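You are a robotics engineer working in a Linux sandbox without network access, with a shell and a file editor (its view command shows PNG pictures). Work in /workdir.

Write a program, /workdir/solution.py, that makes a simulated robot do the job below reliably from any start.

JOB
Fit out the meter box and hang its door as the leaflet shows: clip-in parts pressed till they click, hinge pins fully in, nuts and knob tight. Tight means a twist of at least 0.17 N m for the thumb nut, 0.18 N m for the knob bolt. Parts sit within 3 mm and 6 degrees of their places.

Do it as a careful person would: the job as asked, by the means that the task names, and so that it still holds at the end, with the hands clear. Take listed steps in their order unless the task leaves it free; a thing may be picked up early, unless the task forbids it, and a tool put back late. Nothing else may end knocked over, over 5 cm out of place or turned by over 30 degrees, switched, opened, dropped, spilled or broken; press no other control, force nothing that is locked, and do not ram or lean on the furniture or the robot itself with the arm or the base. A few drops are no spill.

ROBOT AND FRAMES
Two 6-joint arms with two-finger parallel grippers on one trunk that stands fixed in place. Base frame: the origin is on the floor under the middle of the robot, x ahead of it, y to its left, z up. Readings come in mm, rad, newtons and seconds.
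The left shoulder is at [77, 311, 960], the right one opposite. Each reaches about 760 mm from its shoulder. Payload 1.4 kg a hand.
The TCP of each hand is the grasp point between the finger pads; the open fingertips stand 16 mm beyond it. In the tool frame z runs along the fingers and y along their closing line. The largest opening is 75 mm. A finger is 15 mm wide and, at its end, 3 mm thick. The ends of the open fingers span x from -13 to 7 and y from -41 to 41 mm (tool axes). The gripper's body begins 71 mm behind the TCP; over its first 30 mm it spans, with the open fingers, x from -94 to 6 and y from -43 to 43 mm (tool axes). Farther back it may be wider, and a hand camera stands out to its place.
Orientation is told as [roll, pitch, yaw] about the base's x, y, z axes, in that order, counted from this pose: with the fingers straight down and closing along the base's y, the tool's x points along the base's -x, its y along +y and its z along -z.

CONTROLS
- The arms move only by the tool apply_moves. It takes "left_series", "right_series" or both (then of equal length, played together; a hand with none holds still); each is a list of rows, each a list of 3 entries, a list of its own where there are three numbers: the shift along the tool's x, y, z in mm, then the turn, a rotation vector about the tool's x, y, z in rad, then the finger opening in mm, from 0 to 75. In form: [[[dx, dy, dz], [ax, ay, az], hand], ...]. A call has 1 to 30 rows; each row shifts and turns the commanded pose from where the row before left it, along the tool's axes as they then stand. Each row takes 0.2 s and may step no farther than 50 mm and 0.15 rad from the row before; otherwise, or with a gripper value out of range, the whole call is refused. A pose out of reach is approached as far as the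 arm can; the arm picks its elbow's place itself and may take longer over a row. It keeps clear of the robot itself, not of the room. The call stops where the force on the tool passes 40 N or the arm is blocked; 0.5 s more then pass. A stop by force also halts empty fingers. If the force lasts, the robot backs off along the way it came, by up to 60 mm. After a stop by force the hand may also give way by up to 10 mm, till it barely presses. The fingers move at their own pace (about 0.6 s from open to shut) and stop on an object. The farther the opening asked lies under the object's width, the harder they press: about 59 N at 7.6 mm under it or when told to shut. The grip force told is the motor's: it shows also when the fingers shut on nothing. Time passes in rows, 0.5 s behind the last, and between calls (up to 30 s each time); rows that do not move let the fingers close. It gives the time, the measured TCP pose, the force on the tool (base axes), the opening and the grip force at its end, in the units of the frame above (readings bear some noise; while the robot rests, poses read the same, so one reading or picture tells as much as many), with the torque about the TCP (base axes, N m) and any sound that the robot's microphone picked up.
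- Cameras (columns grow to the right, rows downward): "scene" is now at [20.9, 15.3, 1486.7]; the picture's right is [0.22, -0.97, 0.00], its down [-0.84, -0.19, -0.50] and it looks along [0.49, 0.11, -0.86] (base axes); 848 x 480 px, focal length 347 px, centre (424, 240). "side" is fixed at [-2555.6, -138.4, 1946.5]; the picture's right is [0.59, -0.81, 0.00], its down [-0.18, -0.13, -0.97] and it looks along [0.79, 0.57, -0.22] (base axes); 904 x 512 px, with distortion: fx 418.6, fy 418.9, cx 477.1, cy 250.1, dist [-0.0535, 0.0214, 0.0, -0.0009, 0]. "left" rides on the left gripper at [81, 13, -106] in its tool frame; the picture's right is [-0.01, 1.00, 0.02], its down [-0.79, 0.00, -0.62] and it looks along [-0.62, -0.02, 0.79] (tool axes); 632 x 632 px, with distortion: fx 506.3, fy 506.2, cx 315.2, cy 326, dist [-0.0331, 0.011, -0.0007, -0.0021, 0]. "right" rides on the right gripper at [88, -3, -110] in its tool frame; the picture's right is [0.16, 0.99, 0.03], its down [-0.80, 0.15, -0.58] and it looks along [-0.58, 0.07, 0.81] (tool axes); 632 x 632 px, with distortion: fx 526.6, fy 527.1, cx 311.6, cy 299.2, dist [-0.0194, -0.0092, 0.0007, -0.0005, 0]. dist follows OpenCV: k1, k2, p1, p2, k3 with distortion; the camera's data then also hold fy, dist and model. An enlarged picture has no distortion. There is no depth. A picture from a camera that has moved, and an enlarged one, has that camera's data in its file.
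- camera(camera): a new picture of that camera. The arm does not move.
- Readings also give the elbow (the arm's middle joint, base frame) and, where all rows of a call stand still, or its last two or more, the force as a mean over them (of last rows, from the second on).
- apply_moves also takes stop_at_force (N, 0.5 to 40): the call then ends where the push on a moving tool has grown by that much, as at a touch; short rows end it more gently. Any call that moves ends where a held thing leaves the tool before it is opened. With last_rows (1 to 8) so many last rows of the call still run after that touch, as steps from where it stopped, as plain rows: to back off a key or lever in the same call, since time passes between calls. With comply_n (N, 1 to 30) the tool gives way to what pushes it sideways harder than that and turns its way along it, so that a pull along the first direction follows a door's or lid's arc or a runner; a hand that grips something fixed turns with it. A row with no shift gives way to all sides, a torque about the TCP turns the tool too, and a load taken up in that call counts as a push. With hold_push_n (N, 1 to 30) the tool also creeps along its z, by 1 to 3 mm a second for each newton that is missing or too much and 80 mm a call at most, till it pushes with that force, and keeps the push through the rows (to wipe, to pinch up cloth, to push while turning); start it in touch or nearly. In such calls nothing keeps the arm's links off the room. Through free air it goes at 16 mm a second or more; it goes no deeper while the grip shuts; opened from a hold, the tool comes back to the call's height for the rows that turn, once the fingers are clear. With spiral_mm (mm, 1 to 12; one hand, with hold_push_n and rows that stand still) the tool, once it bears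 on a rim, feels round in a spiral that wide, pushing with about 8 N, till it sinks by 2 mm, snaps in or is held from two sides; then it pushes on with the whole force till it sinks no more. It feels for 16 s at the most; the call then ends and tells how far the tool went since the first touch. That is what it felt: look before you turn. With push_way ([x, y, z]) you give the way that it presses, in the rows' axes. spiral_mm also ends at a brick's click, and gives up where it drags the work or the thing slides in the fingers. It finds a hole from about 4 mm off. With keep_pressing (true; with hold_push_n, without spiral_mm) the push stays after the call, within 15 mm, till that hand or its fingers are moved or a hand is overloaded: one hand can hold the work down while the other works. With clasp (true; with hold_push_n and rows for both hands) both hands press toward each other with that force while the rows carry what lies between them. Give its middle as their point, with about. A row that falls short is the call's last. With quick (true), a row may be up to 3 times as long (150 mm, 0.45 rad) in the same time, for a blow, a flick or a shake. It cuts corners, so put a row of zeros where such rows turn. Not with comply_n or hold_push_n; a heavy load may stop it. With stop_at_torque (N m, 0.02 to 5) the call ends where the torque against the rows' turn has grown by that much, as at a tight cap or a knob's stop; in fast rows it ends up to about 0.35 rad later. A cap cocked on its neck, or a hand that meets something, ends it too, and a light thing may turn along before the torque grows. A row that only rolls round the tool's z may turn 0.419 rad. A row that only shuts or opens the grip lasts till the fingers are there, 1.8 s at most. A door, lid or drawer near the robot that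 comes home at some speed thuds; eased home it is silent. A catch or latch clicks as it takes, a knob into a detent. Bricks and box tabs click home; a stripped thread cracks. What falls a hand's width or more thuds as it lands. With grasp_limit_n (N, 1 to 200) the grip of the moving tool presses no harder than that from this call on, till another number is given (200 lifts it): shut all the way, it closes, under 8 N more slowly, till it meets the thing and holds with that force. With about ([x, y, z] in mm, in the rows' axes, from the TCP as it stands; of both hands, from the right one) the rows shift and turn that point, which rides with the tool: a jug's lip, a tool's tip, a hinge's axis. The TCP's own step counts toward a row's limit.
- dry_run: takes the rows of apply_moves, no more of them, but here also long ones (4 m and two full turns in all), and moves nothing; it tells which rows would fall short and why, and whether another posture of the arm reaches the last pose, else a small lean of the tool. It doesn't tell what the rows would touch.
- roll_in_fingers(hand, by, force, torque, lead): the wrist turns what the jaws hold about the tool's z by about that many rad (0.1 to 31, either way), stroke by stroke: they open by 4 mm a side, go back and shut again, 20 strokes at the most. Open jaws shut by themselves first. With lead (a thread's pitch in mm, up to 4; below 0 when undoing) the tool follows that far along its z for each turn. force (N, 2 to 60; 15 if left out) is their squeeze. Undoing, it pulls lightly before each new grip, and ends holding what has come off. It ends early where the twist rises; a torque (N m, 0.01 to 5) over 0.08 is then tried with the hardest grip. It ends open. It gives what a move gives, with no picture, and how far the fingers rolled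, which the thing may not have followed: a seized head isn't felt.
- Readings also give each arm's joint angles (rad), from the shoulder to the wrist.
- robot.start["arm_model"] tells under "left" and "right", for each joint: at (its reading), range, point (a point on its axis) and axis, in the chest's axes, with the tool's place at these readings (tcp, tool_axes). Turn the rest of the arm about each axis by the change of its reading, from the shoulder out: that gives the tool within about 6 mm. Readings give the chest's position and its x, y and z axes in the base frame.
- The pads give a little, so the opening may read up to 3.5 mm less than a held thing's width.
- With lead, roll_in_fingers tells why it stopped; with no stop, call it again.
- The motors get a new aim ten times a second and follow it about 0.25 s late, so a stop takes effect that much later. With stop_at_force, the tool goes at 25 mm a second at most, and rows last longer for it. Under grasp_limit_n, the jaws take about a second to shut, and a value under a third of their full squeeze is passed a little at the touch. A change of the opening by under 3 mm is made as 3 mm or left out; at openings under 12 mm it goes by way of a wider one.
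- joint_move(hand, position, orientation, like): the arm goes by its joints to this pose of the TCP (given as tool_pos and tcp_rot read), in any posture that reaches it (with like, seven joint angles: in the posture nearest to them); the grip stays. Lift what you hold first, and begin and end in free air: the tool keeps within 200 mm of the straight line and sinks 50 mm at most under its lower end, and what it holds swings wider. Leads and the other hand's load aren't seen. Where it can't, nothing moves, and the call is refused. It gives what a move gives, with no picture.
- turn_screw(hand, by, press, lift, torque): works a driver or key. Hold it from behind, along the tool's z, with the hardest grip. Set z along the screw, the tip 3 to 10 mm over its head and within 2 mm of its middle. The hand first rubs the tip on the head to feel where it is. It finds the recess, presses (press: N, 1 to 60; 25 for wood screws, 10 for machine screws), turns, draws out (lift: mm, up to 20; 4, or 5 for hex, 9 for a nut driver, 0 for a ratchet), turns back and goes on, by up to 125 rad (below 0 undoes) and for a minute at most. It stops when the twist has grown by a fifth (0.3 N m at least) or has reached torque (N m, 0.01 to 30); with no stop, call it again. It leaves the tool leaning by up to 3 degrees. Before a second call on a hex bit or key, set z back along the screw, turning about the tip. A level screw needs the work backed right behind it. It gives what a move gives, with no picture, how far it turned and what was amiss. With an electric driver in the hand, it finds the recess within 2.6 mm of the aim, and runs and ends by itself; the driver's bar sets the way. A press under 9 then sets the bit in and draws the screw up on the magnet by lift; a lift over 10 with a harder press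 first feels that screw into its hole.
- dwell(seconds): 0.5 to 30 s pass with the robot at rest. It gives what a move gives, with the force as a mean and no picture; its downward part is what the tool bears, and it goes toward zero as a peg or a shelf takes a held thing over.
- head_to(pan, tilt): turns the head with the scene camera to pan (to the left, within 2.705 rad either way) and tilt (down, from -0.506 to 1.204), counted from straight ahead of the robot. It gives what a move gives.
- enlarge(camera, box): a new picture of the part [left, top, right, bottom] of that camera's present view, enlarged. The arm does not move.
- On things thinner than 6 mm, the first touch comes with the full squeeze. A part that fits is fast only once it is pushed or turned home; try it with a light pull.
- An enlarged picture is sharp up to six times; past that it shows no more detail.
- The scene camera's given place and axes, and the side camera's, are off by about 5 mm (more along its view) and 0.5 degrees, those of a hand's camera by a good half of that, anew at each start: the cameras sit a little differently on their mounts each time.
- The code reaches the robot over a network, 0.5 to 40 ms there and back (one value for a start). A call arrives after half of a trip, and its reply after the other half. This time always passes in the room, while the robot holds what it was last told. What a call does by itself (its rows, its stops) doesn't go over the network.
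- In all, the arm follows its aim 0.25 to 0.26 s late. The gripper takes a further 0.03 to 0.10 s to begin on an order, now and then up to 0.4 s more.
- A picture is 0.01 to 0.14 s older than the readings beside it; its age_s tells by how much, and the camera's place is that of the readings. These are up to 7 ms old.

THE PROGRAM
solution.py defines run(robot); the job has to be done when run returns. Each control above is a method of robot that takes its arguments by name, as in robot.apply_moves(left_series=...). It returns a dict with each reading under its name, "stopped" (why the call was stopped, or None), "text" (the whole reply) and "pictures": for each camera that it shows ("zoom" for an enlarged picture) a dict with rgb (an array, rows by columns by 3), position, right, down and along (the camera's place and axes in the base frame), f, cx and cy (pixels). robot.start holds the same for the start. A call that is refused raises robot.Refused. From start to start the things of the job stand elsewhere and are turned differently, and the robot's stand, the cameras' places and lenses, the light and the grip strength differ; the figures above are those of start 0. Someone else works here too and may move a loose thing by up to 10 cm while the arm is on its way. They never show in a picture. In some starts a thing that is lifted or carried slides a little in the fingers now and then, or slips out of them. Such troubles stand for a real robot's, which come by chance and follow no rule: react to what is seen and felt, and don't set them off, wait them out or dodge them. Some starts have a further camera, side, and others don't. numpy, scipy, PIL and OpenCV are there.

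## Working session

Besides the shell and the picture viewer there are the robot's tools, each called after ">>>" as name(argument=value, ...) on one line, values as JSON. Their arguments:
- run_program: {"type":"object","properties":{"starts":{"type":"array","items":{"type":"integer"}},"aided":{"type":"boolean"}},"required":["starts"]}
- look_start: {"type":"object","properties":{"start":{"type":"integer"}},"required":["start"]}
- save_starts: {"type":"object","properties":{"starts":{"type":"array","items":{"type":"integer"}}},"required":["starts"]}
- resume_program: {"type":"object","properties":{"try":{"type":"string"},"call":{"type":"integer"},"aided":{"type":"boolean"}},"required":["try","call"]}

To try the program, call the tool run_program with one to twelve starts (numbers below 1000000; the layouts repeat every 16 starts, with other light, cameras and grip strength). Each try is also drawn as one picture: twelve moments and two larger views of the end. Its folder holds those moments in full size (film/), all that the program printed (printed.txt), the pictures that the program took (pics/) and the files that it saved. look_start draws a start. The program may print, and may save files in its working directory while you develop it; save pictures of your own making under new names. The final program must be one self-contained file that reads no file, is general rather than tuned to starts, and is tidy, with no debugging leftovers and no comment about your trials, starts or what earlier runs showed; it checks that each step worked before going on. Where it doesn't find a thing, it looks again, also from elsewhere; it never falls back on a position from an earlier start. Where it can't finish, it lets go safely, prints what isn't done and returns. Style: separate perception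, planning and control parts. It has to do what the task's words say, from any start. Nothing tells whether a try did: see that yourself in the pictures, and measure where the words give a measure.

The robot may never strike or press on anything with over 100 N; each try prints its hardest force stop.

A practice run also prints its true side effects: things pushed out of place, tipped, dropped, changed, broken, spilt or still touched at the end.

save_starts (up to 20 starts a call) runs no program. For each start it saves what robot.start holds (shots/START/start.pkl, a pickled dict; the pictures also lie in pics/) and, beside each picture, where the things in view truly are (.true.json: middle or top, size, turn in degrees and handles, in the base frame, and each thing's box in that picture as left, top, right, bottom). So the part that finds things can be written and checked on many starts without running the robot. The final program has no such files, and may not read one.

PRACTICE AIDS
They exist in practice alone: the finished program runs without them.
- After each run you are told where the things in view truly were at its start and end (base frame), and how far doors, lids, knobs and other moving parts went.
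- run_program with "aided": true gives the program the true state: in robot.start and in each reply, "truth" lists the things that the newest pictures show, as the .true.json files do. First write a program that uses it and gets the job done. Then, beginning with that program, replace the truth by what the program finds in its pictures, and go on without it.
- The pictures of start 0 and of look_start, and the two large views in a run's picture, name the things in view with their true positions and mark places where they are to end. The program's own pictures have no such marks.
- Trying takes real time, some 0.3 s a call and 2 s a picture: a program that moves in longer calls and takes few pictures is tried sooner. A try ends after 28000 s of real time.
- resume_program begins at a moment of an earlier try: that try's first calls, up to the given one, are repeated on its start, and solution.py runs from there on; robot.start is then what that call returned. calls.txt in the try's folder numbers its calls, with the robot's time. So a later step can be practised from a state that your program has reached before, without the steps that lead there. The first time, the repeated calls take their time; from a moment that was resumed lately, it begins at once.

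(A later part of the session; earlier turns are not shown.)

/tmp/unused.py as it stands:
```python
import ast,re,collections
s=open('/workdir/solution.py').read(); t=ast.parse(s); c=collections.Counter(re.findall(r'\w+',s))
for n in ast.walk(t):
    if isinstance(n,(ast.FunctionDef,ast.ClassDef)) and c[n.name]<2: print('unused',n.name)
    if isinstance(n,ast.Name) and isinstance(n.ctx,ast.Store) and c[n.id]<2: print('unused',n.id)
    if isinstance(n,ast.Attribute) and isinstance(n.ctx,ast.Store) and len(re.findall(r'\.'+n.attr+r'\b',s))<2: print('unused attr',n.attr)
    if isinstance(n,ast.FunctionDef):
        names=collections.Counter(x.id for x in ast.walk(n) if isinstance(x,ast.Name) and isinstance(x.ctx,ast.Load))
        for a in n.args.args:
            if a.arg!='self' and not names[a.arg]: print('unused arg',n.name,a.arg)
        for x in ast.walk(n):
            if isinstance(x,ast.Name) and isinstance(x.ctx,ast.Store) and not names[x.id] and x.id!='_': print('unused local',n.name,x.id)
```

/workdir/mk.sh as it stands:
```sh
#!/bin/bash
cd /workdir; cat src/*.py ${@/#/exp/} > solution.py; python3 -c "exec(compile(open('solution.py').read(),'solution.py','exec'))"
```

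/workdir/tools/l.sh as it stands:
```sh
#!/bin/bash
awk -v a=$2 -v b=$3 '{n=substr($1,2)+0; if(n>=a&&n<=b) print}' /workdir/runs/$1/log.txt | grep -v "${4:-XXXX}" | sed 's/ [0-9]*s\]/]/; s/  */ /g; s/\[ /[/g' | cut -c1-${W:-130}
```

```bash
cd /workdir && W=150 tools/l.sh 058_start75 826 1135 'sight\|part \|home\|recheck\|find' | head -230
```

```text
[835] load 0.61 n99 [0.1 -0.3 -1. ] [-4.7 -2.6 -0.2] w 9.6 near 0.64
[835] pick fuse carrier left 10.4 reads 9.6 lean 15 grip 51.0 tip [-0.1 0.9 19.6] plan [0. -0.5 20.7]
[837] load 0.51 n98 [0.5 -0.1 -0.8] [-0.3 -1. 0.5] w 9.4 near 0.51
[837] off [-1.1 5.2 23.7] [1.7 -0.4 0.8] lean 14
[837] SPOILT 1
[839] load 0.50 n95 [-2.8 -0.1 0.8] [-0. -4.9 0.2] w 9.4 near 0.40
[839] off [-0.9 -3.4 9.8] [-1.4 0.3 -0.1] lean 16
[841] load 0.55 n84 [-2.7 -0.1 0.9] [0.2 -5.9 0.1] w 9.4 near 0.48
[841] off [0.2 2.4 2.2] [-0.1 0.5 -0.3] lean 18
[841] misfit 2.3 [-0.3 -2.5]
[842] push 10 [2.5 -0.1 -0.3] [3.1, -1.8, 9.0]
[843] NOTE heard: snap
[843] push 16 [2. 0.9 -2.6] [-0.3, -0.6, 11.3]
[844] push 6 [2.6 -0.1 -3.4] [2.7, 0.2, 6.5]
[847] CHECKPOINT fuse carrier 39s real 3s cpu
[858] load 0.63 n95 [-0.3 -1.6 0.2] [4.4 -0.7 0.3] w 9.4 near 0.62
[858] pick fuse carrier left 10.4 reads 9.4 lean 23 grip 50.8 tip [0. -1.7 20.1] plan [0. 0. 22.6]
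[860] load 0.64 n95 [-2.2 -0.1 0.5] [0.5 -8.7 -0. ] w 9.4 near 0.59
[860] off [-1.3 0.3 16.3] [1.3 0.6 0.1] lean 26
[860] SPOILT -1
[862] load 0.61 n95 [2.5 -0. -2.4] [0.3 -7.2 -0. ] w 9.4 near 0.46
[862] off [1.7 -1. 12.9] [-0.4 0.4 -0.1] lean 29
[864] load 0.59 n99 [-0.7 0. -1.5] [0.3 -5.2 -0.2] w 9.4 near 0.48
[864] off [-0.2 1. 8.2] [1. -0. -0.4] lean 29
[864] misfit 8.5 [-0.2 0.8]
[866] load 0.56 n101 [-0.6 -0. -0.6] [-0. -4. -0.1] w 9.4 near 0.46
[866] off [-0.3 -4.7 11.9] [-0.7 -0. 0. ] lean 28
[868] load 0.58 n99 [0.9 -0. -0.2] [0.3 -2.8 -0.2] w 9.4 near 0.46
[868] off [-0.2 -0.3 8.1] [0.7 0.4 -0.2] lean 29
[868] misfit 8.3 [-0.1 -0.5]
[870] load 0.54 n100 [-0. 0. 0.1] [-0.3 -2. 0. ] w 9.4 near 0.54
[870] off [-0.8 -3.2 10.7] [-0.1 -0.2 -0.1] lean 27
[872] load 0.48 n101 [-0.2 -0. -0. ] [0.2 -1. -0.1] w 9.4 near 0.50
[872] off [0.2 -0.4 8.5] [0.1 -0.2 0.1] lean 27
[872] misfit 8.6 [0.2 -0.4]
[874] load 0.61 n95 [3.1 0.1 -1.6] [0.1 -4. 0.1] w 9.4 near 0.43
[874] off [0.4 2.7 11.7] [3.3 0.1 0. ] lean 27
[876] load 0.64 n82 [-0.5 -0.1 -0.1] [0. -0.3 -0.1] w 9.4 near 0.65
[876] off [0.1 -0.3 5.5] [-0.2 0. 0.1] lean 23
[876] misfit 5.6 [0.1 -0.2]
[877] push 10 [-0.3 -1.1 4.4] [-0.1, 1.1, 12.2]
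[878] NOTE heard: snap
[878] push 16 [0.2 -0.4 1. ] [0.3, -1.1, 19.8]
[879] push 6 [-0.2 -0.5 -1. ] [0.4, -0.9, 9.3]
[882] CHECKPOINT fuse carrier 116s real 6s cpu
[891] load 0.57 n99 [0.6 -0.1 -0.3] [0.3 -0.6 -0.2] w 9.4 near 0.58
[891] pick fuse carrier left 10.4 reads 9.4 lean 31 grip 51.3 tip [0.1 1.6 21.3] plan [0. 0. 22.6]
[893] load 0.62 n101 [-0.8 -0. 0.2] [-0.1 0.2 -0. ] w 9.4 near 0.62
[893] off [-2.5 -0.2 18.6] [-0.5 -0. 0. ] lean 30
[893] SPOILT -1
[895] load 0.61 n99 [2.4 0. -1.6] [0.2 -4.3 0.1] w 9.4 near 0.51
[895] off [0.9 -0.5 11.7] [-0.4 -0. -0.1] lean 35
[897] load 0.54 n86 [1.2 -0. -1.3] [0. -3.2 -0.2] w 9.4 near 0.45
[897] off [0.1 -4.5 6. ] [0. 0.5 -0.6] lean 35
[897] misfit 6.1 [-0.2 4.5]
[898] push 10 [-3. -0.5 6. ] [-3.9, 1.0, 14.4]
[899] NOTE heard: snap
[899] push 16 [-2.7 0.3 4.1] [-2.3, 2.0, 20.2]
[900] push 6 [-2.8 -0.1 2.1] [-2.9, 0.3, 11.0]
[901] NOTE stopped in row 1 (left hand): the force on the tool passed its limit at 40 N (the readings are from after the stop); the commanded pose is 
[902] TROUBLE stopped in row 1 (left hand): the force on the tool passed its limit at 40 N (the readings are from 
[902] after the stop); the commanded pose is now the measured one <module>:75 run:2954 <lambda>:2918 persist:2593 carry_out:2635 fit:2665 clip_in:2726
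[902] SAVED 157s real 8s cpu
[911] jig 0.55 n1200 [0.2 0.1 0. ] [0. 0. 0.] [489.09 149.06 770.96 -1.53 0.94]
[923] survey missing []
[923] CHECKPOINT fuse carrier 172s real 9s cpu
[932] load 0.50 n139 [-0.1 -0.5 -0. ] [-0.8 -0.1 -0.1] w 10.1 near 0.49
[932] pick neutral link left 10.6 reads 10.1 lean 30 grip 50.7 tip [-0.6 0. 11.6] plan [0. 0. 12.8]
[934] load 0.37 n138 [-0.2 0.4 0.4] [-0.8 0. 0. ] w 10.1 near 0.35
[934] off [-2.9 0.3 18. ] [0.1 0.5 0.1] lean 29
[934] SPOILT 1
[936] load 0.40 n141 [0.2 1.1 1.8] [5.2 -0.5 -0.1] w 10.1 near 0.38
[936] off [-0.7 -2.6 8.9] [-0.2 0.4 -0.2] lean 24
[938] load 0.43 n140 [-0.2 1.5 2.4] [6.1 0. 0.1] w 10.1 near 0.36
[938] off [-1. -0.3 2.5] [-0.2 0.3 0.2] lean 25
[938] misfit 2.7 [0.9 0.3]
[939] push 10 [0.2 1. 3.6] [-0.4, -1.4, 12.9]
[940] push 16 [0.6 1.2 3.3] [0.0, 0.8, 19.6]
[941] push 22 [-1.6 1.7 2.3] [-1.3, 2.3, 24.7]
[942] push 6 [0.1 0.6 1.8] [-2.3, -0.1, 6.8]
[943] load 0.38 n130 [-0.2 0.9 1.3] [6.4 -0.1 -0.1] w 10.1 near 0.31
[943] off [-3.6 -0.2 2.5] [0.1 6.2 0.1] lean 25
[943] misfit 4.7 [2.6 0.2]
[945] load 0.41 n138 [0. -0.3 0.1] [-2.8 -0.5 -0.1] w 10.1 near 0.37
[945] off [-1.8 -0.3 10. ] [0. 0.1 -0.2] lean 32
[947] load 0.40 n129 [-0.2 1.2 0.5] [0. -0.3 0.2] w 10.1 near 0.40
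[947] off [1.4 -0.2 1.3] [-0.1 0.1 0.3] lean 32
[947] misfit 1.3 [-1.4 0.2]
[948] push 10 [0.8 -0.7 2. ] [-0.1, -1.2, 11.9]
[949] push 16 [1.5 -0.1 2.5] [-0.5, -0.4, 18.6]
[950] NOTE heard: snap
[950] push 22 [-1.1 0.7 0.4] [-2.2, 0.9, 24.8]
[951] push 6 [0.9 -0.5 0.1] [-0.5, 1.4, 7.5]
[954] CHECKPOINT neutral link 231s real 12s cpu
[959] jig 0.52 n1200 [0. 0.3 0. ] [0. 0. -0.2] [489.1 149.36 770.96 -1.54 0.94]
[967] load 0.54 n161 [-0.2 0.1 0.3] [-0.1 -0.3 0.1] w 50.2 near 0.53
[967] pick main switch right 50.9 reads 50.2 lean 9 grip 50.7 tip [2.5 -0.2 16.1] plan [2. 0. 15.3]
[968] NOTE stopped in row 11 (right hand): the held thing left the tool; the commanded pose is now the measured one
[968] TROUBLE stopped in row 11 (right hand): the held thing left the tool; the commanded pose is now the measured
[968] one carry_out:2635 fit:2658 fetch:2648 bring:2469 put:2364 hover:2339 travel:2277 fly:2198 drive:2940 drive:2227 
[968] SAVED 250s real 14s cpu
[977] jig 0.53 n1200 [0.1 -0. 0. ] [0. 0. 0.1] [489.05 149.44 770.96 -1.53 0.94]
[989] survey missing []
[999] load 0.69 n150 [-0.2 -0.7 0.2] [-0.1 -0.2 0.1] w 50.2 near 0.68
[999] pick main switch right 50.9 reads 50.2 lean 29 grip 51.2 tip [0.6 -0. 15.2] plan [0. 0. 15.]
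[1001] load 0.76 n149 [-0.2 0.1 -0.1] [0.2 -0.1 -0.2] w 50.2 near 0.75
[1001] off [-0.9 -1.6 26.5] [-0.5 -0.1 -0.5] lean 30
[1010] jig 0.51 n1200 [0. -0.1 0. ] [0. 0. -0.2] [489.08 149.34 770.96 -1.54 0.94]
[1025] load 0.48 n189 [-0.3 0.4 0.7] [-0.7 -0.4 0.1] w 50.2 near 0.49
[1025] pick main switch left 50.9 reads 50.2 lean 46 grip 50.7 tip [-0.1 0. 14.7] plan [0. -0. 15.]
[1028] load 0.63 n192 [0.3 0.3 0.1] [0.4 -0.9 0.5] w 50.2 near 0.63
[1028] off [-2.9 3.9 28.2] [1.1 1.1 0.3] lean 46
[1046] load 0.70 n178 [0.4 -0.4 -0.3] [0.1 -0.2 -0.1] w 16.3 near 0.69
[1046] pick main switch left 16.9 reads 16.3 lean 8 grip 51.3 tip [-0.2 -1. 12.9] plan [0. -1.3 12.7]
[1048] load 0.74 n174 [-0.5 -0.1 -1.5] [-0. -2.7 0.2] w 16.3 near 0.71
[1048] off [-2. 1.2 16.4] [2.4 0.2 0.6] lean 8
[1048] SPOILT 1
[1050] load 0.74 n173 [-1.2 0. 2.6] [-0.3 4.5 0.1] w 16.3 near 0.47
[1050] off [-0.5 -5.5 12.7] [-4.8 -0.3 -0. ] lean 1
[1052] load 0.75 n170 [-0.7 0. 0.8] [0.1 0.5 0.1] w 16.3 near 0.73
[1052] off [0.5 -0.8 1. ] [-0.4 0.6 -0.2] lean 5
[1052] misfit 1.3 [-0.7 0.6]
[1053] push 10 [0.1 0.6 0.8] [-0.1, -0.6, 8.6]
[1054] push 16 [0.2 0.6 2.2] [-2.5, 0.4, 18.0]
[1055] NOTE heard: snap
[1055] push 22 [-1.7 0.7 0.4] [1.0, 0.8, 24.8]
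[1056] push 6 [-0.6 0.3 -0.4] [-7.1, 0.2, 7.0]
[1059] CHECKPOINT main switch 373s real 24s cpu
[1068] load 0.68 n500 [-0.1 -0.1 -0.1] [-0.3 -0.2 0.3] w 57.1 near 0.68
[1068] pick electric meter left 57.4 reads 57.1 lean 15 grip 51.0 tip [1. 14.8 19.7] plan [1. 14.6 20.6]
[1071] load 0.69 n500 [0. 0.4 0.2] [0.3 0.1 -0. ] w 57.1 near 0.69
[1071] off [-1.5 0.6 16.6] [-0.6 0.3 -0.3] lean 15
[1071] SPOILT -1
[1073] load 0.68 n500 [-0.3 -3. -2.8] [4.8 0. 0.1] w 57.1 near 0.33
[1073] off [1.9 -1.6 7.5] [-0.2 4.8 -0. ] lean 10
[1075] load 0.67 n500 [-0. -0.1 -0.1] [0.1 0. -0.1] w 57.1 near 0.66
[1075] off [0.6 0.3 0.9] [0. -0.4 -0.2] lean 16
[1075] misfit 1.1 [0.5 0.3]
[1076] push 10 [0.5 -0.9 1.9] [-0.7, 0.3, 13.7]
[1077] push 16 [0.6 -0.4 2.8] [-0.1, -0.8, 19.2]
[1078] NOTE heard: snap
[1078] push 22 [1.4 -0.5 2.4] [-7.6, 0.9, 23.4]
[1079] push 6 [0.6 -0.7 0.1] [-1.4, -1.9, 8.3]
[1082] CHECKPOINT electric meter 416s real 26s cpu
[1087] jig 0.51 n1200 [0. -0.3 0. ] [0. 0. -0.2] [489.09 149.04 770.96 -1.54 0.94]
[1095] load 0.76 n110 [-0.3 0.7 -0. ] [0.1 -0.2 -0. ] w 26.4 near 0.75
[1095] pick terminal cover right 27.0 reads 26.4 lean 1 grip 50.7 tip [0.3 0.3 2.3] plan [0. 0. 4.4]
[1098] load 0.67 n109 [0.1 -0.1 0.4] [-1.1 -0.5 0.3] w 26.4 near 0.66
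[1098] off [1.2 -0. 28.8] [0.5 -1.3 -0.2] lean 1
[1108] jig 0.50 n1200 [0.1 -0. 0. ] [0. 0. 0.] [489.17 149.03 770.96 -1.54 0.94]
[1119] load 0.72 n128 [-0.8 -0.4 0.6] [-0.2 -0.1 0.1] w 45.1 near 0.72
[1119] pick terminal cover left 45.8 reads 45.1 lean 22 grip 50.9 tip [0. 0.8 6.5] plan [0. 0.8 6.6]
[1121] load 0.69 n128 [-1. 0. 0.6] [-0.1 0.8 0. ] w 45.1 near 0.69
[1121] off [-1.7 1. 17.2] [1.2 -0.2 -0.2] lean 22
[1121] SPOILT 1
[1123] load 0.73 n128 [-2.8 -0.1 4. ] [-0.3 6.5 0.1] w 45.1 near 0.57
[1123] off [-1.4 -2.5 14.6] [-0.3 -0.1 0.5] lean 16
[1125] load 0.83 n128 [-2.7 0.5 3.5] [-0.1 4.3 -0. ] w 45.1 near 0.63
[1125] off [1.1 -4.9 11.4] [-4.5 0.2 -0.3] lean 16
[1125] misfit 12.6 [1.1 -4.3]
[1127] load 0.77 n128 [-0.3 0. 0.5] [-0.1 2.7 0. ] w 45.1 near 0.79
[1127] off [0.1 1. 16.5] [-0.7 0.2 -0.2] lean 20
[1129] load 0.84 n129 [0.1 -0. 0. ] [0. -0.2 0. ] w 45.1 near 0.84
[1129] off [-0. -0.2 0.7] [-0.1 0.3 0.4] lean 21
[1129] misfit 0.9 [-0. -0.2]
[1130] push 10 [1. 0.3 1.6] [0.4, -0.4, 13.2]
[1131] NOTE heard: snap
[1131] push 16 [1.5 0.4 1.7] [-1.3, -0.2, 20.5]
[1132] push 6 [0.3 0.3 0. ] [-1.6, 1.6, 11.5]
[1135] CHECKPOINT terminal cover 499s real 30s cpu
[1135] done
```

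```bash
cd /workdir && awk 'length>120' src/*.py; ./mk.sh && python3 /tmp/unused.py; mkdir -p bak/45 && cp -r src exp bak/45/; ./mk.sh dev3.py; nproc
```

```text
unused run
unused __getitem__
2
```

>>> run_program(starts=[51,55,60,65,66,69,70,73,77,79,91,94], aided=true)

```text
start 51: the program ran to its end; ended at 2797 s after 1684 calls; force stops 0; side effects: none; picture: runs/059_start51/film.png
truly, at the start (base frame, mm): fuse board middle [699.0, -147.0, 755.0], turned 90.0 degrees; case door middle [702.0, 416.0, 766.0], turned 93.0 degrees; hinge pin middle [567.0, 491.0, 767.0], turned 89.0 degrees; cable grommet middle [527.0, 287.0, 754.0], turned -99.0 degrees; cable grommet middle [452.0, 200.0, 740.0], turned 154.0 degrees; earth grommet middle [438.0, -44.0, 740.0], turned 29.0 degrees; thumb nut middle [426.0, -179.0, 740.0], turned 4.0 degrees; thumb nut middle [496.0, 27.0, 754.0], turned 89.0 degrees; fuse carrier middle [482.0, 161.0, 753.0], turned -74.0 degrees; fuse carrier middle [454.0, -253.0, 753.0], turned 74.0 degrees; fuse carrier middle [484.0, -189.0, 753.0], turned -87.0 degrees; neutral link middle [508.0, -124.0, 755.0], turned 18.0 degrees; main switch middle [587.0, -238.0, 765.0], turned -84.0 degrees; electric meter middle [572.0, -51.0, 762.0], turned -81.0 degrees; terminal cover middle [462.0, -139.0, 754.0], turned 159.0 degrees; sight window middle [512.0, 351.0, 752.0], turned -127.0 degrees
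truly, at the end (base frame, mm): case door middle [656.0, 129.0, 822.0], turned -93.0 degrees; hinge pin middle [752.0, 9.0, 816.0], turned -126.0 degrees; hinge pin middle [762.0, 239.0, 816.0], turned 177.0 degrees; electric meter middle [680.0, 155.0, 785.0], turned -93.0 degrees; sight window middle [695.0, 155.0, 819.0], turned -92.0 degrees; knob bolt middle [573.0, 132.0, 819.0], turned 162.0 degrees
[948 1704s] TROUBLE the fingers shut to 38.0 mm on the 28.2 mm of the fuse carrier
[989 1741s] TROUBLE the fingers shut to 38.0 mm on the 28.2 mm of the fuse carrier
[1091 1879s] TROUBLE stopped in row 6 (right hand): the held thing left the tool; the commanded pose is now the measured 
All parts are fitted.
[1684 2797s] home off [-5. -4.] 1.1 3799s real 149s cpu

start 55: the program ran to its end; ended at 2408 s after 1394 calls; force stops 0; side effects: none; picture: runs/059_start55/film.png
truly, at the start (base frame, mm): fuse board middle [627.0, -325.0, 758.0], turned 88.0 degrees; case door middle [648.0, 264.0, 769.0], turned 86.0 degrees; hinge pin middle [459.0, 351.0, 769.0], turned 89.0 degrees; hinge pin middle [504.0, 348.0, 769.0], turned 89.0 degrees; cable grommet middle [372.0, -140.0, 743.0], turned -104.0 degrees; cable grommet middle [414.0, -117.0, 757.0], turned -53.0 degrees; earth grommet middle [472.0, 174.0, 757.0], turned -38.0 degrees; thumb nut middle [448.0, -71.0, 756.0], turned -175.0 degrees; thumb nut middle [396.0, 48.0, 742.0], turned -10.0 degrees; fuse carrier middle [434.0, -454.0, 747.0], turned -42.0 degrees; fuse carrier middle [401.0, -272.0, 755.0], turned 14.0 degrees; fuse carrier middle [486.0, -315.0, 755.0], turned 168.0 degrees; neutral link middle [439.0, -335.0, 758.0], turned 159.0 degrees; main switch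 middle [460.0, -393.0, 757.0], turned 4.0 degrees; electric meter middle [504.0, -218.0, 765.0], turned -168.0 degrees; terminal cover middle [369.0, -403.0, 752.0], turned -2.0 degrees
truly, at the end (base frame, mm): case door middle [585.0, -13.0, 824.0], turned -94.0 degrees; hinge pin middle [676.0, -133.0, 818.0], turned -173.0 degrees; hinge pin middle [692.0, 93.0, 818.0], turned 165.0 degrees; electric meter middle [609.0, 11.0, 787.0], turned -94.0 degrees; sight window middle [625.0, 11.0, 821.0], turned -94.0 degrees; knob bolt middle [503.0, -7.0, 821.0], turned 130.0 degrees
[907 1630s] TROUBLE stopped in row 7 (right hand): the held thing left the tool; the commanded pose is now the measured 
[939 1659s] TROUBLE stopped in row 9 (right hand): the held thing left the tool; the commanded pose is now the measured 
All parts are fitted.
[1394 2408s] home off [ -2. -10.] -0.2 3496s real 142s cpu

start 60: the program ran to its end; ended at 2366 s after 1451 calls; force stops 0; side effects: none; picture: runs/059_start60/film.png
truly, at the start (base frame, mm): fuse board middle [697.0, -96.0, 767.0], turned 94.0 degrees; case door middle [620.0, 453.0, 778.0], turned 99.0 degrees; hinge pin middle [422.0, 524.0, 779.0], turned 92.0 degrees; hinge pin middle [467.0, 528.0, 779.0], turned 92.0 degrees; cable grommet middle [492.0, -22.0, 766.0], turned -163.0 degrees; cable grommet middle [460.0, 179.0, 766.0], turned -155.0 degrees; earth grommet middle [398.0, 201.0, 752.0], turned -166.0 degrees; thumb nut middle [406.0, 54.0, 752.0], turned 153.0 degrees; thumb nut middle [406.0, 164.0, 752.0], turned 77.0 degrees; fuse carrier middle [521.0, -286.0, 751.0], turned 7.0 degrees; fuse carrier middle [536.0, -134.0, 765.0], turned 123.0 degrees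; fuse carrier middle [459.0, -123.0, 765.0], turned -60.0 degrees; neutral link middle [494.0, -180.0, 767.0], turned -135.0 degrees; main switch middle [615.0, -148.0, 767.0], turned -174.0 degrees; electric meter middle [579.0, -57.0, 774.0], turned 25.0 degrees; terminal cover middle [475.0, -229.0, 766.0], turned 139.0 degrees
truly, at the end (base frame, mm): fuse board middle [620.0, 187.0, 786.0], turned -83.0 degrees; case door middle [600.0, 184.0, 834.0], turned -83.0 degrees; hinge pin middle [713.0, 84.0, 827.0], turned -173.0 degrees; hinge pin middle [685.0, 309.0, 827.0], turned 10.0 degrees; electric meter middle [619.0, 214.0, 797.0], turned -83.0 degrees; sight window middle [634.0, 215.0, 830.0], turned 97.0 degrees; knob bolt middle [519.0, 174.0, 830.0], turned 84.0 degrees
[1028 1716s] TROUBLE the terminal cover does not enter its seat
[1317 2201s] TROUBLE the knob bolt stands out of its seat
All parts are fitted.
[1451 2366s] home off [-3. -8.] 2.7 3374s real 138s cpu

start 65: the program ran to its end; ended at 2318 s after 1316 calls; force stops 0; side effects: none; picture: runs/059_start65/film.png
truly, at the start (base frame, mm): fuse board middle [657.0, -399.0, 758.0], turned 86.0 degrees; case door middle [671.0, 209.0, 769.0], turned 77.0 degrees; hinge pin middle [506.0, 290.0, 770.0], turned 86.0 degrees; hinge pin middle [551.0, 284.0, 770.0], turned 12.0 degrees; cable grommet middle [402.0, -128.0, 743.0], turned 7.0 degrees; cable grommet middle [567.0, -241.0, 757.0], turned -157.0 degrees; earth grommet middle [420.0, -52.0, 743.0], turned 128.0 degrees; thumb nut middle [521.0, 109.0, 757.0], turned -51.0 degrees; thumb nut middle [372.0, -370.0, 743.0], turned -119.0 degrees; fuse carrier middle [416.0, -246.0, 756.0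], turned 112.0 degrees; fuse carrier middle [397.0, -404.0, 756.0], turned -43.0 degrees; fuse carrier middle [473.0, -385.0, 756.0], turned 53.0 degrees; neutral link middle [435.0, -420.0, 758.0], turned 77.0 degrees; main switch middle [518.0, -460.0, 768.0], turned 56.0 degrees; electric meter middle [525.0, -312.0, 765.0], turned -149.0 degrees; terminal cover middle [547.0, -399.0, 757.0], turned 106.0 degrees
truly, at the end (base frame, mm): case door middle [615.0, -88.0, 825.0], turned -97.0 degrees; hinge pin middle [700.0, -215.0, 819.0], turned 173.0 degrees; hinge pin middle [729.0, 12.0, 819.0], turned -5.0 degrees; electric meter middle [641.0, -65.0, 788.0], turned -98.0 degrees; sight window middle [656.0, -66.0, 822.0], turned 83.0 degrees; knob bolt middle [533.0, -78.0, 822.0], turned -150.0 degrees
All parts are fitted.
[1316 2318s] home off [ 3. -6.] -0.3 3321s real 125s cpu

start 66: the program ran to its end; ended at 2284 s after 1288 calls; force stops 0; side effects: none; picture: runs/059_start66/film.png
truly, at the start (base frame, mm): fuse board middle [636.0, -176.0, 764.0], turned -89.0 degrees; case door middle [568.0, 402.0, 775.0], turned 91.0 degrees; hinge pin middle [383.0, 464.0, 776.0], turned 90.0 degrees; hinge pin middle [429.0, 466.0, 776.0], turned 90.0 degrees; cable grommet middle [352.0, 235.0, 750.0], turned -92.0 degrees; cable grommet middle [344.0, 182.0, 752.0], turned -85.0 degrees; earth grommet middle [354.0, 59.0, 748.0], turned -165.0 degrees; thumb nut middle [362.0, -36.0, 748.0], turned 102.0 degrees; thumb nut middle [391.0, -80.0, 762.0], turned -62.0 degrees; fuse carrier middle [526.0, -334.0, 761.0], turned 3.0 degrees; fuse carrier middle [420.0, -281.0, 761.0], turned -63.0 degrees; neutral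 link middle [430.0, -218.0, 764.0], turned 0.0 degrees; main switch middle [484.0, -302.0, 763.0], turned 38.0 degrees; electric meter middle [513.0, -98.0, 771.0], turned 176.0 degrees; sight window middle [367.0, 291.0, 761.0], turned 83.0 degrees; knob bolt middle [408.0, 408.0, 782.0], turned -88.0 degrees
truly, at the end (base frame, mm): fuse board middle [573.0, 106.0, 783.0], turned -88.0 degrees; case door middle [553.0, 104.0, 832.0], turned -88.0 degrees; hinge pin middle [660.0, -9.0, 825.0], turned -177.0 degrees; hinge pin middle [651.0, 225.0, 825.0], turned 5.0 degrees; fuse carrier middle [602.0, 15.0, 797.0], turned -88.0 degrees; electric meter middle [575.0, 134.0, 794.0], turned -88.0 degrees; sight window middle [591.0, 133.0, 829.0], turned -88.0 degrees; knob bolt middle [468.0, 101.0, 829.0], turned 149.0 degrees
All parts are fitted.
[1288 2284s] home off [ -0. -10.] -0.2 3226s real 138s cpu

start 69: the program ran to its end; ended at 2409 s after 1354 calls; force stops 0; side effects: none; picture: runs/059_start69/film.png
truly, at the start (base frame, mm): fuse board middle [758.0, -153.0, 766.0], turned -96.0 degrees; case door middle [632.0, 410.0, 777.0], turned -88.0 degrees; hinge pin middle [421.0, 474.0, 778.0], turned 98.0 degrees; hinge pin middle [468.0, 478.0, 778.0], turned 98.0 degrees; cable grommet middle [456.0, -94.0, 765.0], turned -158.0 degrees; cable grommet middle [485.0, 275.0, 765.0], turned 20.0 degrees; earth grommet middle [444.0, -169.0, 751.0], turned 135.0 degrees; thumb nut middle [432.0, 187.0, 765.0], turned -39.0 degrees; thumb nut middle [414.0, 96.0, 752.0], turned -25.0 degrees; fuse carrier middle [494.0, -2.0, 764.0], turned -177.0 degrees; fuse carrier middle [517.0, -141.0, 772.0], turned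 -16.0 degrees; fuse carrier middle [567.0, -296.0, 772.0], turned 25.0 degrees; neutral link middle [517.0, -222.0, 766.0], turned -142.0 degrees; main switch middle [624.0, -275.0, 776.0], turned 2.0 degrees; electric meter middle [607.0, -92.0, 773.0], turned 61.0 degrees; terminal cover middle [582.0, -202.0, 765.0], turned 57.0 degrees
truly, at the end (base frame, mm): case door middle [619.0, 115.0, 837.0], turned -84.0 degrees; hinge pin middle [734.0, 6.0, 830.0], turned -5.0 degrees; hinge pin middle [711.0, 245.0, 830.0], turned -178.0 degrees; electric meter middle [639.0, 147.0, 797.0], turned -84.0 degrees; sight window middle [655.0, 147.0, 833.0], turned 96.0 degrees; knob bolt middle [531.0, 107.0, 833.0], turned 131.0 degrees
All parts are fitted.
[1354 2409s] home off [-2. -7.] 0.1 3455s real 122s cpu

start 70: the program ran to its end; ended at 2490 s after 1420 calls; force stops 0; side effects: none; picture: runs/059_start70/film.png
truly, at the start (base frame, mm): fuse board middle [781.0, -334.0, 770.0], turned 148.0 degrees; case door middle [680.0, 341.0, 781.0], turned 82.0 degrees; hinge pin middle [501.0, 402.0, 782.0], turned 93.0 degrees; hinge pin middle [546.0, 402.0, 782.0], turned 93.0 degrees; cable grommet middle [451.0, 69.0, 755.0], turned 175.0 degrees; cable grommet middle [541.0, 214.0, 769.0], turned 115.0 degrees; earth grommet middle [490.0, 220.0, 769.0], turned -126.0 degrees; thumb nut middle [464.0, -130.0, 757.0], turned -89.0 degrees; thumb nut middle [556.0, -411.0, 755.0], turned 66.0 degrees; fuse carrier middle [498.0, -391.0, 763.0], turned -90.0 degrees; fuse carrier middle [480.0, -317.0, 768.0], turned 172.0 degrees; fuse carrier middle [487.0, -240.0, 768.0], turned 71.0 degrees; neutral link middle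 [535.0, -356.0, 770.0], turned -80.0 degrees; main switch middle [624.0, -339.0, 770.0], turned 2.0 degrees; electric meter middle [516.0, -181.0, 777.0], turned -101.0 degrees; terminal cover middle [549.0, -289.0, 769.0], turned 39.0 degrees
truly, at the end (base frame, mm): case door middle [651.0, 52.0, 837.0], turned -88.0 degrees; hinge pin middle [752.0, -59.0, 830.0], turned -9.0 degrees; hinge pin middle [746.0, 167.0, 830.0], turned 179.0 degrees; electric meter middle [671.0, 80.0, 800.0], turned -88.0 degrees; sight window middle [687.0, 80.0, 833.0], turned -89.0 degrees; knob bolt middle [568.0, 49.0, 833.0], turned -37.0 degrees
[107 233s] NO ROOM thumb nut
All parts are fitted.
[1420 2490s] home off [ -4. -14.] 1.2 3467s real 127s cpu

start 73: the program did not end by itself; ended at 92 s after 54 calls; force stops 0; side effects: none; picture: runs/059_start73/film.png
truly, at the start (base frame, mm): fuse board middle [637.0, -137.0, 756.0], turned 82.0 degrees; case door middle [586.0, 420.0, 767.0], turned 90.0 degrees; hinge pin middle [400.0, 498.0, 768.0], turned 88.0 degrees; hinge pin middle [445.0, 498.0, 768.0], turned 88.0 degrees; cable grommet middle [394.0, 2.0, 755.0], turned 103.0 degrees; cable grommet middle [433.0, -20.0, 755.0], turned 78.0 degrees; earth grommet middle [356.0, 221.0, 741.0], turned -97.0 degrees; thumb nut middle [390.0, 227.0, 755.0], turned 100.0 degrees; thumb nut middle [339.0, -74.0, 741.0], turned -61.0 degrees; fuse carrier middle [417.0, 80.0, 754.0], turned -108.0 degrees; fuse carrier middle [404.0, -238.0, 754.0], turned -23.0 degrees; fuse carrier middle [386.0, -124.0, 754.0], turned 72.0 degrees; neutral link middle [524.0, -256.0, 756.0], turned 169.0 degrees; main switch middle [477.0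, -112.0, 756.0], turned -122.0 degrees; electric meter middle [376.0, 166.0, 763.0], turned -83.0 degrees; terminal cover middle [467.0, -192.0, 755.0], turned 96.0 degrees
truly, at the end (base frame, mm): fuse board middle [637.0, -137.0, 756.0], turned 82.0 degrees; case door middle [586.0, 420.0, 767.0], turned 90.0 degrees; hinge pin middle [400.0, 498.0, 768.0], turned 88.0 degrees; hinge pin middle [445.0, 498.0, 768.0], turned 88.0 degrees; cable grommet middle [394.0, 2.0, 755.0], turned 103.0 degrees; cable grommet middle [433.0, -20.0, 755.0], turned 78.0 degrees; earth grommet middle [356.0, 221.0, 741.0], turned -97.0 degrees; thumb nut middle [390.0, 227.0, 755.0], turned 100.0 degrees; thumb nut middle [339.0, -74.0, 741.0], turned -61.0 degrees; fuse carrier middle [417.0, 80.0, 754.0], turned -108.0 degrees; fuse carrier middle [404.0, -238.0, 754.0], turned -23.0 degrees; fuse carrier middle [386.0, -124.0, 754.0], turned 72.0 degrees; neutral link middle [524.0, -256.0, 756.0], turned 169.0 degrees; main switch middle [477.0, -112.0, 756.0], turned -122.0 degrees; electric meter middle [376.0, 166.0, 763.0], turned -83.0 degrees; terminal cover middle [467.0, -192.0, 755.0], turned 96.0 degrees

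start 77: the program ran to its end; ended at 2335 s after 1455 calls; force stops 3, the hardest at 46 N; side effects: none; picture: runs/059_start77/film.png
truly, at the start (base frame, mm): fuse board middle [732.0, -184.0, 763.0], turned 81.0 degrees; case door middle [674.0, 431.0, 774.0], turned 87.0 degrees; hinge pin middle [495.0, 514.0, 775.0], turned 86.0 degrees; hinge pin middle [540.0, 513.0, 775.0], turned 86.0 degrees; cable grommet middle [518.0, 218.0, 762.0], turned 129.0 degrees; cable grommet middle [475.0, 286.0, 762.0], turned 138.0 degrees; earth grommet middle [468.0, 192.0, 762.0], turned 81.0 degrees; thumb nut middle [454.0, 22.0, 762.0], turned 46.0 degrees; thumb nut middle [438.0, -307.0, 747.0], turned 148.0 degrees; fuse carrier middle [477.0, -284.0, 761.0], turned -146.0 degrees; fuse carrier middle [497.0, -120.0, 761.0], turned 174.0 degrees; fuse carrier middle [449.0, -165.0, 761.0], turned -84.0 degrees; neutral link middle [469.0, -234.0, 763.0], turned -93.0 degrees; main switch middle [545.0, -145.0, 763.0], turned 54.0 degrees; electric meter middle [519.0, -48.0, 770.0], turned 72.0 degrees; terminal cover middle [550.0, -221.0, 762.0], turned -84.0 degrees
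truly, at the end (base frame, mm): case door middle [638.0, 147.0, 832.0], turned -92.0 degrees; hinge pin middle [736.0, 26.0, 825.0], turned 179.0 degrees; hinge pin middle [744.0, 259.0, 825.0], turned 9.0 degrees; electric meter middle [662.0, 173.0, 793.0], turned -92.0 degrees; sight window middle [677.0, 173.0, 828.0], turned 88.0 degrees; knob bolt middle [553.0, 149.0, 828.0], turned -40.0 degrees
[216 341s] TROUBLE stopped in row 3 (left hand): the force on the tool passed its limit at 45 N (the readings are from 
[246 352s] TROUBLE there is no free way
[271 352s] TROUBLE there is no free way
[301 376s] TROUBLE stopped in row 4 (left hand): the force on the tool passed its limit at 46 N (the readings are from 
[336 404s] TROUBLE stopped in row 3 (left hand): the force on the tool passed its limit at 46 N (the readings are from 
All parts are fitted.
[1455 2335s] home off [-3. -9.] -0.2 3265s real 147s cpu

start 79: the program did not end by itself; ended at 281 s after 212 calls; force stops 0; side effects: meter parts board hangs over the edge; picture: runs/059_start79/film.png
truly, at the start (base frame, mm): fuse board middle [704.0, -370.0, 768.0], turned -54.0 degrees; case door middle [648.0, 367.0, 779.0], turned 88.0 degrees; hinge pin middle [448.0, 451.0, 780.0], turned 92.0 degrees; hinge pin middle [496.0, 451.0, 780.0], turned 92.0 degrees; cable grommet middle [460.0, 167.0, 767.0], turned -64.0 degrees; cable grommet middle [425.0, 136.0, 767.0], turned 174.0 degrees; earth grommet middle [435.0, 20.0, 767.0], turned -141.0 degrees; thumb nut middle [472.0, 16.0, 766.0], turned 108.0 degrees; thumb nut middle [396.0, -294.0, 751.0], turned 127.0 degrees; fuse carrier middle [453.0, -33.0, 765.0], turned 34.0 degrees; fuse carrier middle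 [430.0, -180.0, 765.0], turned -139.0 degrees; fuse carrier middle [488.0, -222.0, 765.0], turned 93.0 degrees; neutral link middle [440.0, -266.0, 768.0], turned 29.0 degrees; main switch middle [524.0, -312.0, 767.0], turned 17.0 degrees; electric meter middle [563.0, -167.0, 775.0], turned -4.0 degrees; terminal cover middle [550.0, -243.0, 766.0], turned -14.0 degrees
truly, at the end (base frame, mm): fuse board middle [570.0, -363.0, 768.0], turned -53.0 degrees; case door middle [501.0, 373.0, 779.0], turned 89.0 degrees; hinge pin middle [300.0, 454.0, 780.0], turned 2.0 degrees; hinge pin middle [348.0, 454.0, 780.0], turned 2.0 degrees; cable grommet middle [316.0, 169.0, 767.0], turned -63.0 degrees; cable grommet middle [281.0, 138.0, 767.0], turned 175.0 degrees; earth grommet middle [294.0, 22.0, 767.0], turned -140.0 degrees; thumb nut middle [331.0, 19.0, 766.0], turned 109.0 degrees; thumb nut middle [320.0, -312.0, 766.0], turned 130.0 degrees; fuse carrier middle [313.0, -30.0, 765.0], turned 39.0 degrees; fuse carrier middle [292.0, -178.0, 765.0], turned -142.0 degrees; fuse carrier middle [352.0, -219.0, 765.0], turned 100.0 degrees; neutral link middle [304.0, -264.0, 768.0], turned 30.0 degrees; main switch middle [389.0, -308.0, 767.0], turned 24.0 degrees; electric meter middle [425.0, -163.0, 775.0], turned -3.0 degrees; terminal cover middle [414.0, -239.0, 766.0], turned -13.0 degrees
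[63 138s] TROUBLE the thumb nut sits badly in the fingers
[64 138s] TROUBLE stopped in row 1 (right hand): the held thing left the tool; the commanded pose is now the measured

start 91: the program ran to its end; ended at 2442 s after 1435 calls; force stops 0; side effects: none; picture: runs/059_start91/film.png
truly, at the start (base frame, mm): fuse board middle [682.0, -81.0, 769.0], turned 86.0 degrees; case door middle [576.0, 460.0, 780.0], turned 99.0 degrees; hinge pin middle [382.0, 512.0, 781.0], turned 99.0 degrees; hinge pin middle [427.0, 517.0, 781.0], turned 99.0 degrees; cable grommet middle [353.0, 386.0, 758.0], turned -83.0 degrees; cable grommet middle [384.0, 70.0, 754.0], turned -168.0 degrees; earth grommet middle [417.0, 191.0, 768.0], turned -127.0 degrees; thumb nut middle [425.0, 258.0, 768.0], turned -95.0 degrees; thumb nut middle [401.0, -32.0, 754.0], turned -51.0 degrees; fuse carrier middle [479.0, -76.0, 775.0], turned -7.0 degrees; fuse carrier middle [431.0, -128.0, 767.0], turned 118.0 degrees; neutral link middle [453.0, -201.0, 769.0], turned -95.0 degrees; main switch middle [570.0, -221.0, 769.0], turned -150.0 degrees; electric meter middle [552.0, -38.0, 776.0], turned 5.0 degrees; terminal cover middle [555.0, -140.0, 768.0], turned 139.0 degrees; sight window middle [437.0, 66.0, 766.0], turned 113.0 degrees
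truly, at the end (base frame, mm): case door middle [579.0, 175.0, 837.0], turned -83.0 degrees; hinge pin middle [693.0, 72.0, 830.0], turned -170.0 degrees; hinge pin middle [665.0, 301.0, 830.0], turned 174.0 degrees; electric meter middle [598.0, 205.0, 799.0], turned -83.0 degrees; sight window middle [613.0, 207.0, 833.0], turned 97.0 degrees; knob bolt middle [496.0, 164.0, 833.0], turned -57.0 degrees
[61 155s] TROUBLE the fingers shut to 38.5 mm on the 28.3 mm of the fuse carrier
All parts are fitted.
[1435 2442s] home off [-3. -6.] 0.3 3330s real 133s cpu

start 94: the program ran to its end; ended at 2273 s after 1327 calls; force stops 0; side effects: none; picture: runs/059_start94/film.png
truly, at the start (base frame, mm): fuse board middle [707.0, -405.0, 758.0], turned -85.0 degrees; case door middle [703.0, 290.0, 769.0], turned -93.0 degrees; hinge pin middle [518.0, 354.0, 770.0], turned 85.0 degrees; hinge pin middle [565.0, 352.0, 770.0], turned 85.0 degrees; cable grommet middle [511.0, 132.0, 757.0], turned -96.0 degrees; cable grommet middle [520.0, -40.0, 757.0], turned -132.0 degrees; earth grommet middle [467.0, 150.0, 742.0], turned -42.0 degrees; thumb nut middle [452.0, -164.0, 742.0], turned 164.0 degrees; thumb nut middle [452.0, -73.0, 742.0], turned -145.0 degrees; fuse carrier middle [603.0, -453.0, 755.0], turned 21.0 degrees; fuse carrier middle [496.0, -394.0, 755.0], turned -70.0 degrees; fuse carrier middle [509.0, -309.0, 755.0], turned 9.0 degrees; neutral link middle [463.0, -301.0, 758.0], turned 103.0 degrees; main switch middle [574.0, -422.0, 757.0], turned 93.0 degrees; electric meter middle [572.0, -208.0, 765.0], turned 82.0 degrees; terminal cover middle [603.0, -330.0, 756.0], turned 117.0 degrees
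truly, at the end (base frame, mm): case door middle [671.0, -36.0, 829.0], turned -90.0 degrees; hinge pin middle [776.0, -158.0, 822.0], turned -3.0 degrees; hinge pin middle [777.0, 83.0, 822.0], turned 177.0 degrees; electric meter middle [695.0, -8.0, 789.0], turned -91.0 degrees; sight window middle [711.0, -8.0, 825.0], turned -91.0 degrees; knob bolt middle [583.0, -36.0, 825.0], turned -33.0 degrees
[711 1265s] NO ROOM fuse carrier
[840 1482s] TROUBLE stopped in row 6 (right hand): the held thing left the tool; the commanded pose is now the measured 
All parts are fitted.
[1327 2273s] home off [4. 2.] 2.3 3378s real 130s cpu
```

```bash
cd /workdir; free -m; cat /sys/fs/cgroup/memory.max /sys/fs/cgroup/memory.peak /sys/fs/cgroup/memory.events 2>/dev/null; for r in 73 79; do echo == $r; ls runs/059_start$r; cat runs/059_start$r/printed.txt | tail -5; tail -4 runs/059_start$r/calls.txt | cut -c1-200; tail -4 runs/059_start$r/log.txt | cut -c1-200; done; dmesg 2>/dev/null | tail; df -h /workdir | tail -1
```

```text
               total        used        free      shared  buff/cache   available
Mem:            3987         434        2738          13        1108        3552
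Swap:              0           0           0
== 73
calls.txt
film
film.png
log.txt
pics
printed.txt
solution.py
truth.pkl
51 92.0 s enlarge
52 92.0 s enlarge
53 92.1 s enlarge
54 92.2 s enlarge
[35 72s]    sight 0.52 n500 [-5.1  4.7  4. ] [-0.  -0.1  0.3]
[37 76s]    sight 0.61 n500 [ 3.8 -0.7  0.9] [ 0.1 -0.3 -0.2]
[39 81s]    sight 0.61 n500 [ 0.9 -2.8 -2.2] [-0.2  0.1 -0.2]
[41 85s]    sight 0.59 n500 [ 0.2  0.5 -0.3] [-0.   0.2  0.1]
== 79
calls.txt
dbg
film
film.png
log.txt
pics
printed.txt
solution.py
state55.pkl
state63.pkl
state64.pkl
truth.pkl
[63 138s] TROUBLE the thumb nut sits badly in the fingers
[64 138s] TROUBLE stopped in row 1 (right hand): the held thing left the tool; the commanded pose is now the measured 
209 281.2 s enlarge
210 281.3 s enlarge
211 281.3 s enlarge
212 281.4 s enlarge
[161 262s]    shove [132. 132.] 0.0 F [10.4 15.1] st [ 0.  -0.1] mv [  -7. -143.   -5.] [   0. -140.   -1.] f [-0. -8. -0.] [  1. -11.  -2.] [([501.0, 373.0, 779.0], 89.0, 0)]
[162 264s]    shove [132. 132.] 0.0 F [10.4 15.1] st [ 0.6 -0.1] mv [  -8. -128.   -2.] [  -2. -135.   -4.] f [1. 3. 1.] [-0. -1.  1.] [([501.0, 373.0, 779.0], 89.0, 0)]
[180 278s]    jig 0.58 n1200 [-0.1 -0.2  0. ] [0. 0. 0.] [459.64  73.49 772.47  -1.57   1.  ]
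[192 278s]    jig 0.57 n1200 [-0.2 -0.2  0. ] [ 0.  0. -0.] [459.66  73.51 772.47  -1.57   1.  ]
/dev/vda        252G   57G   25G  70% /
```

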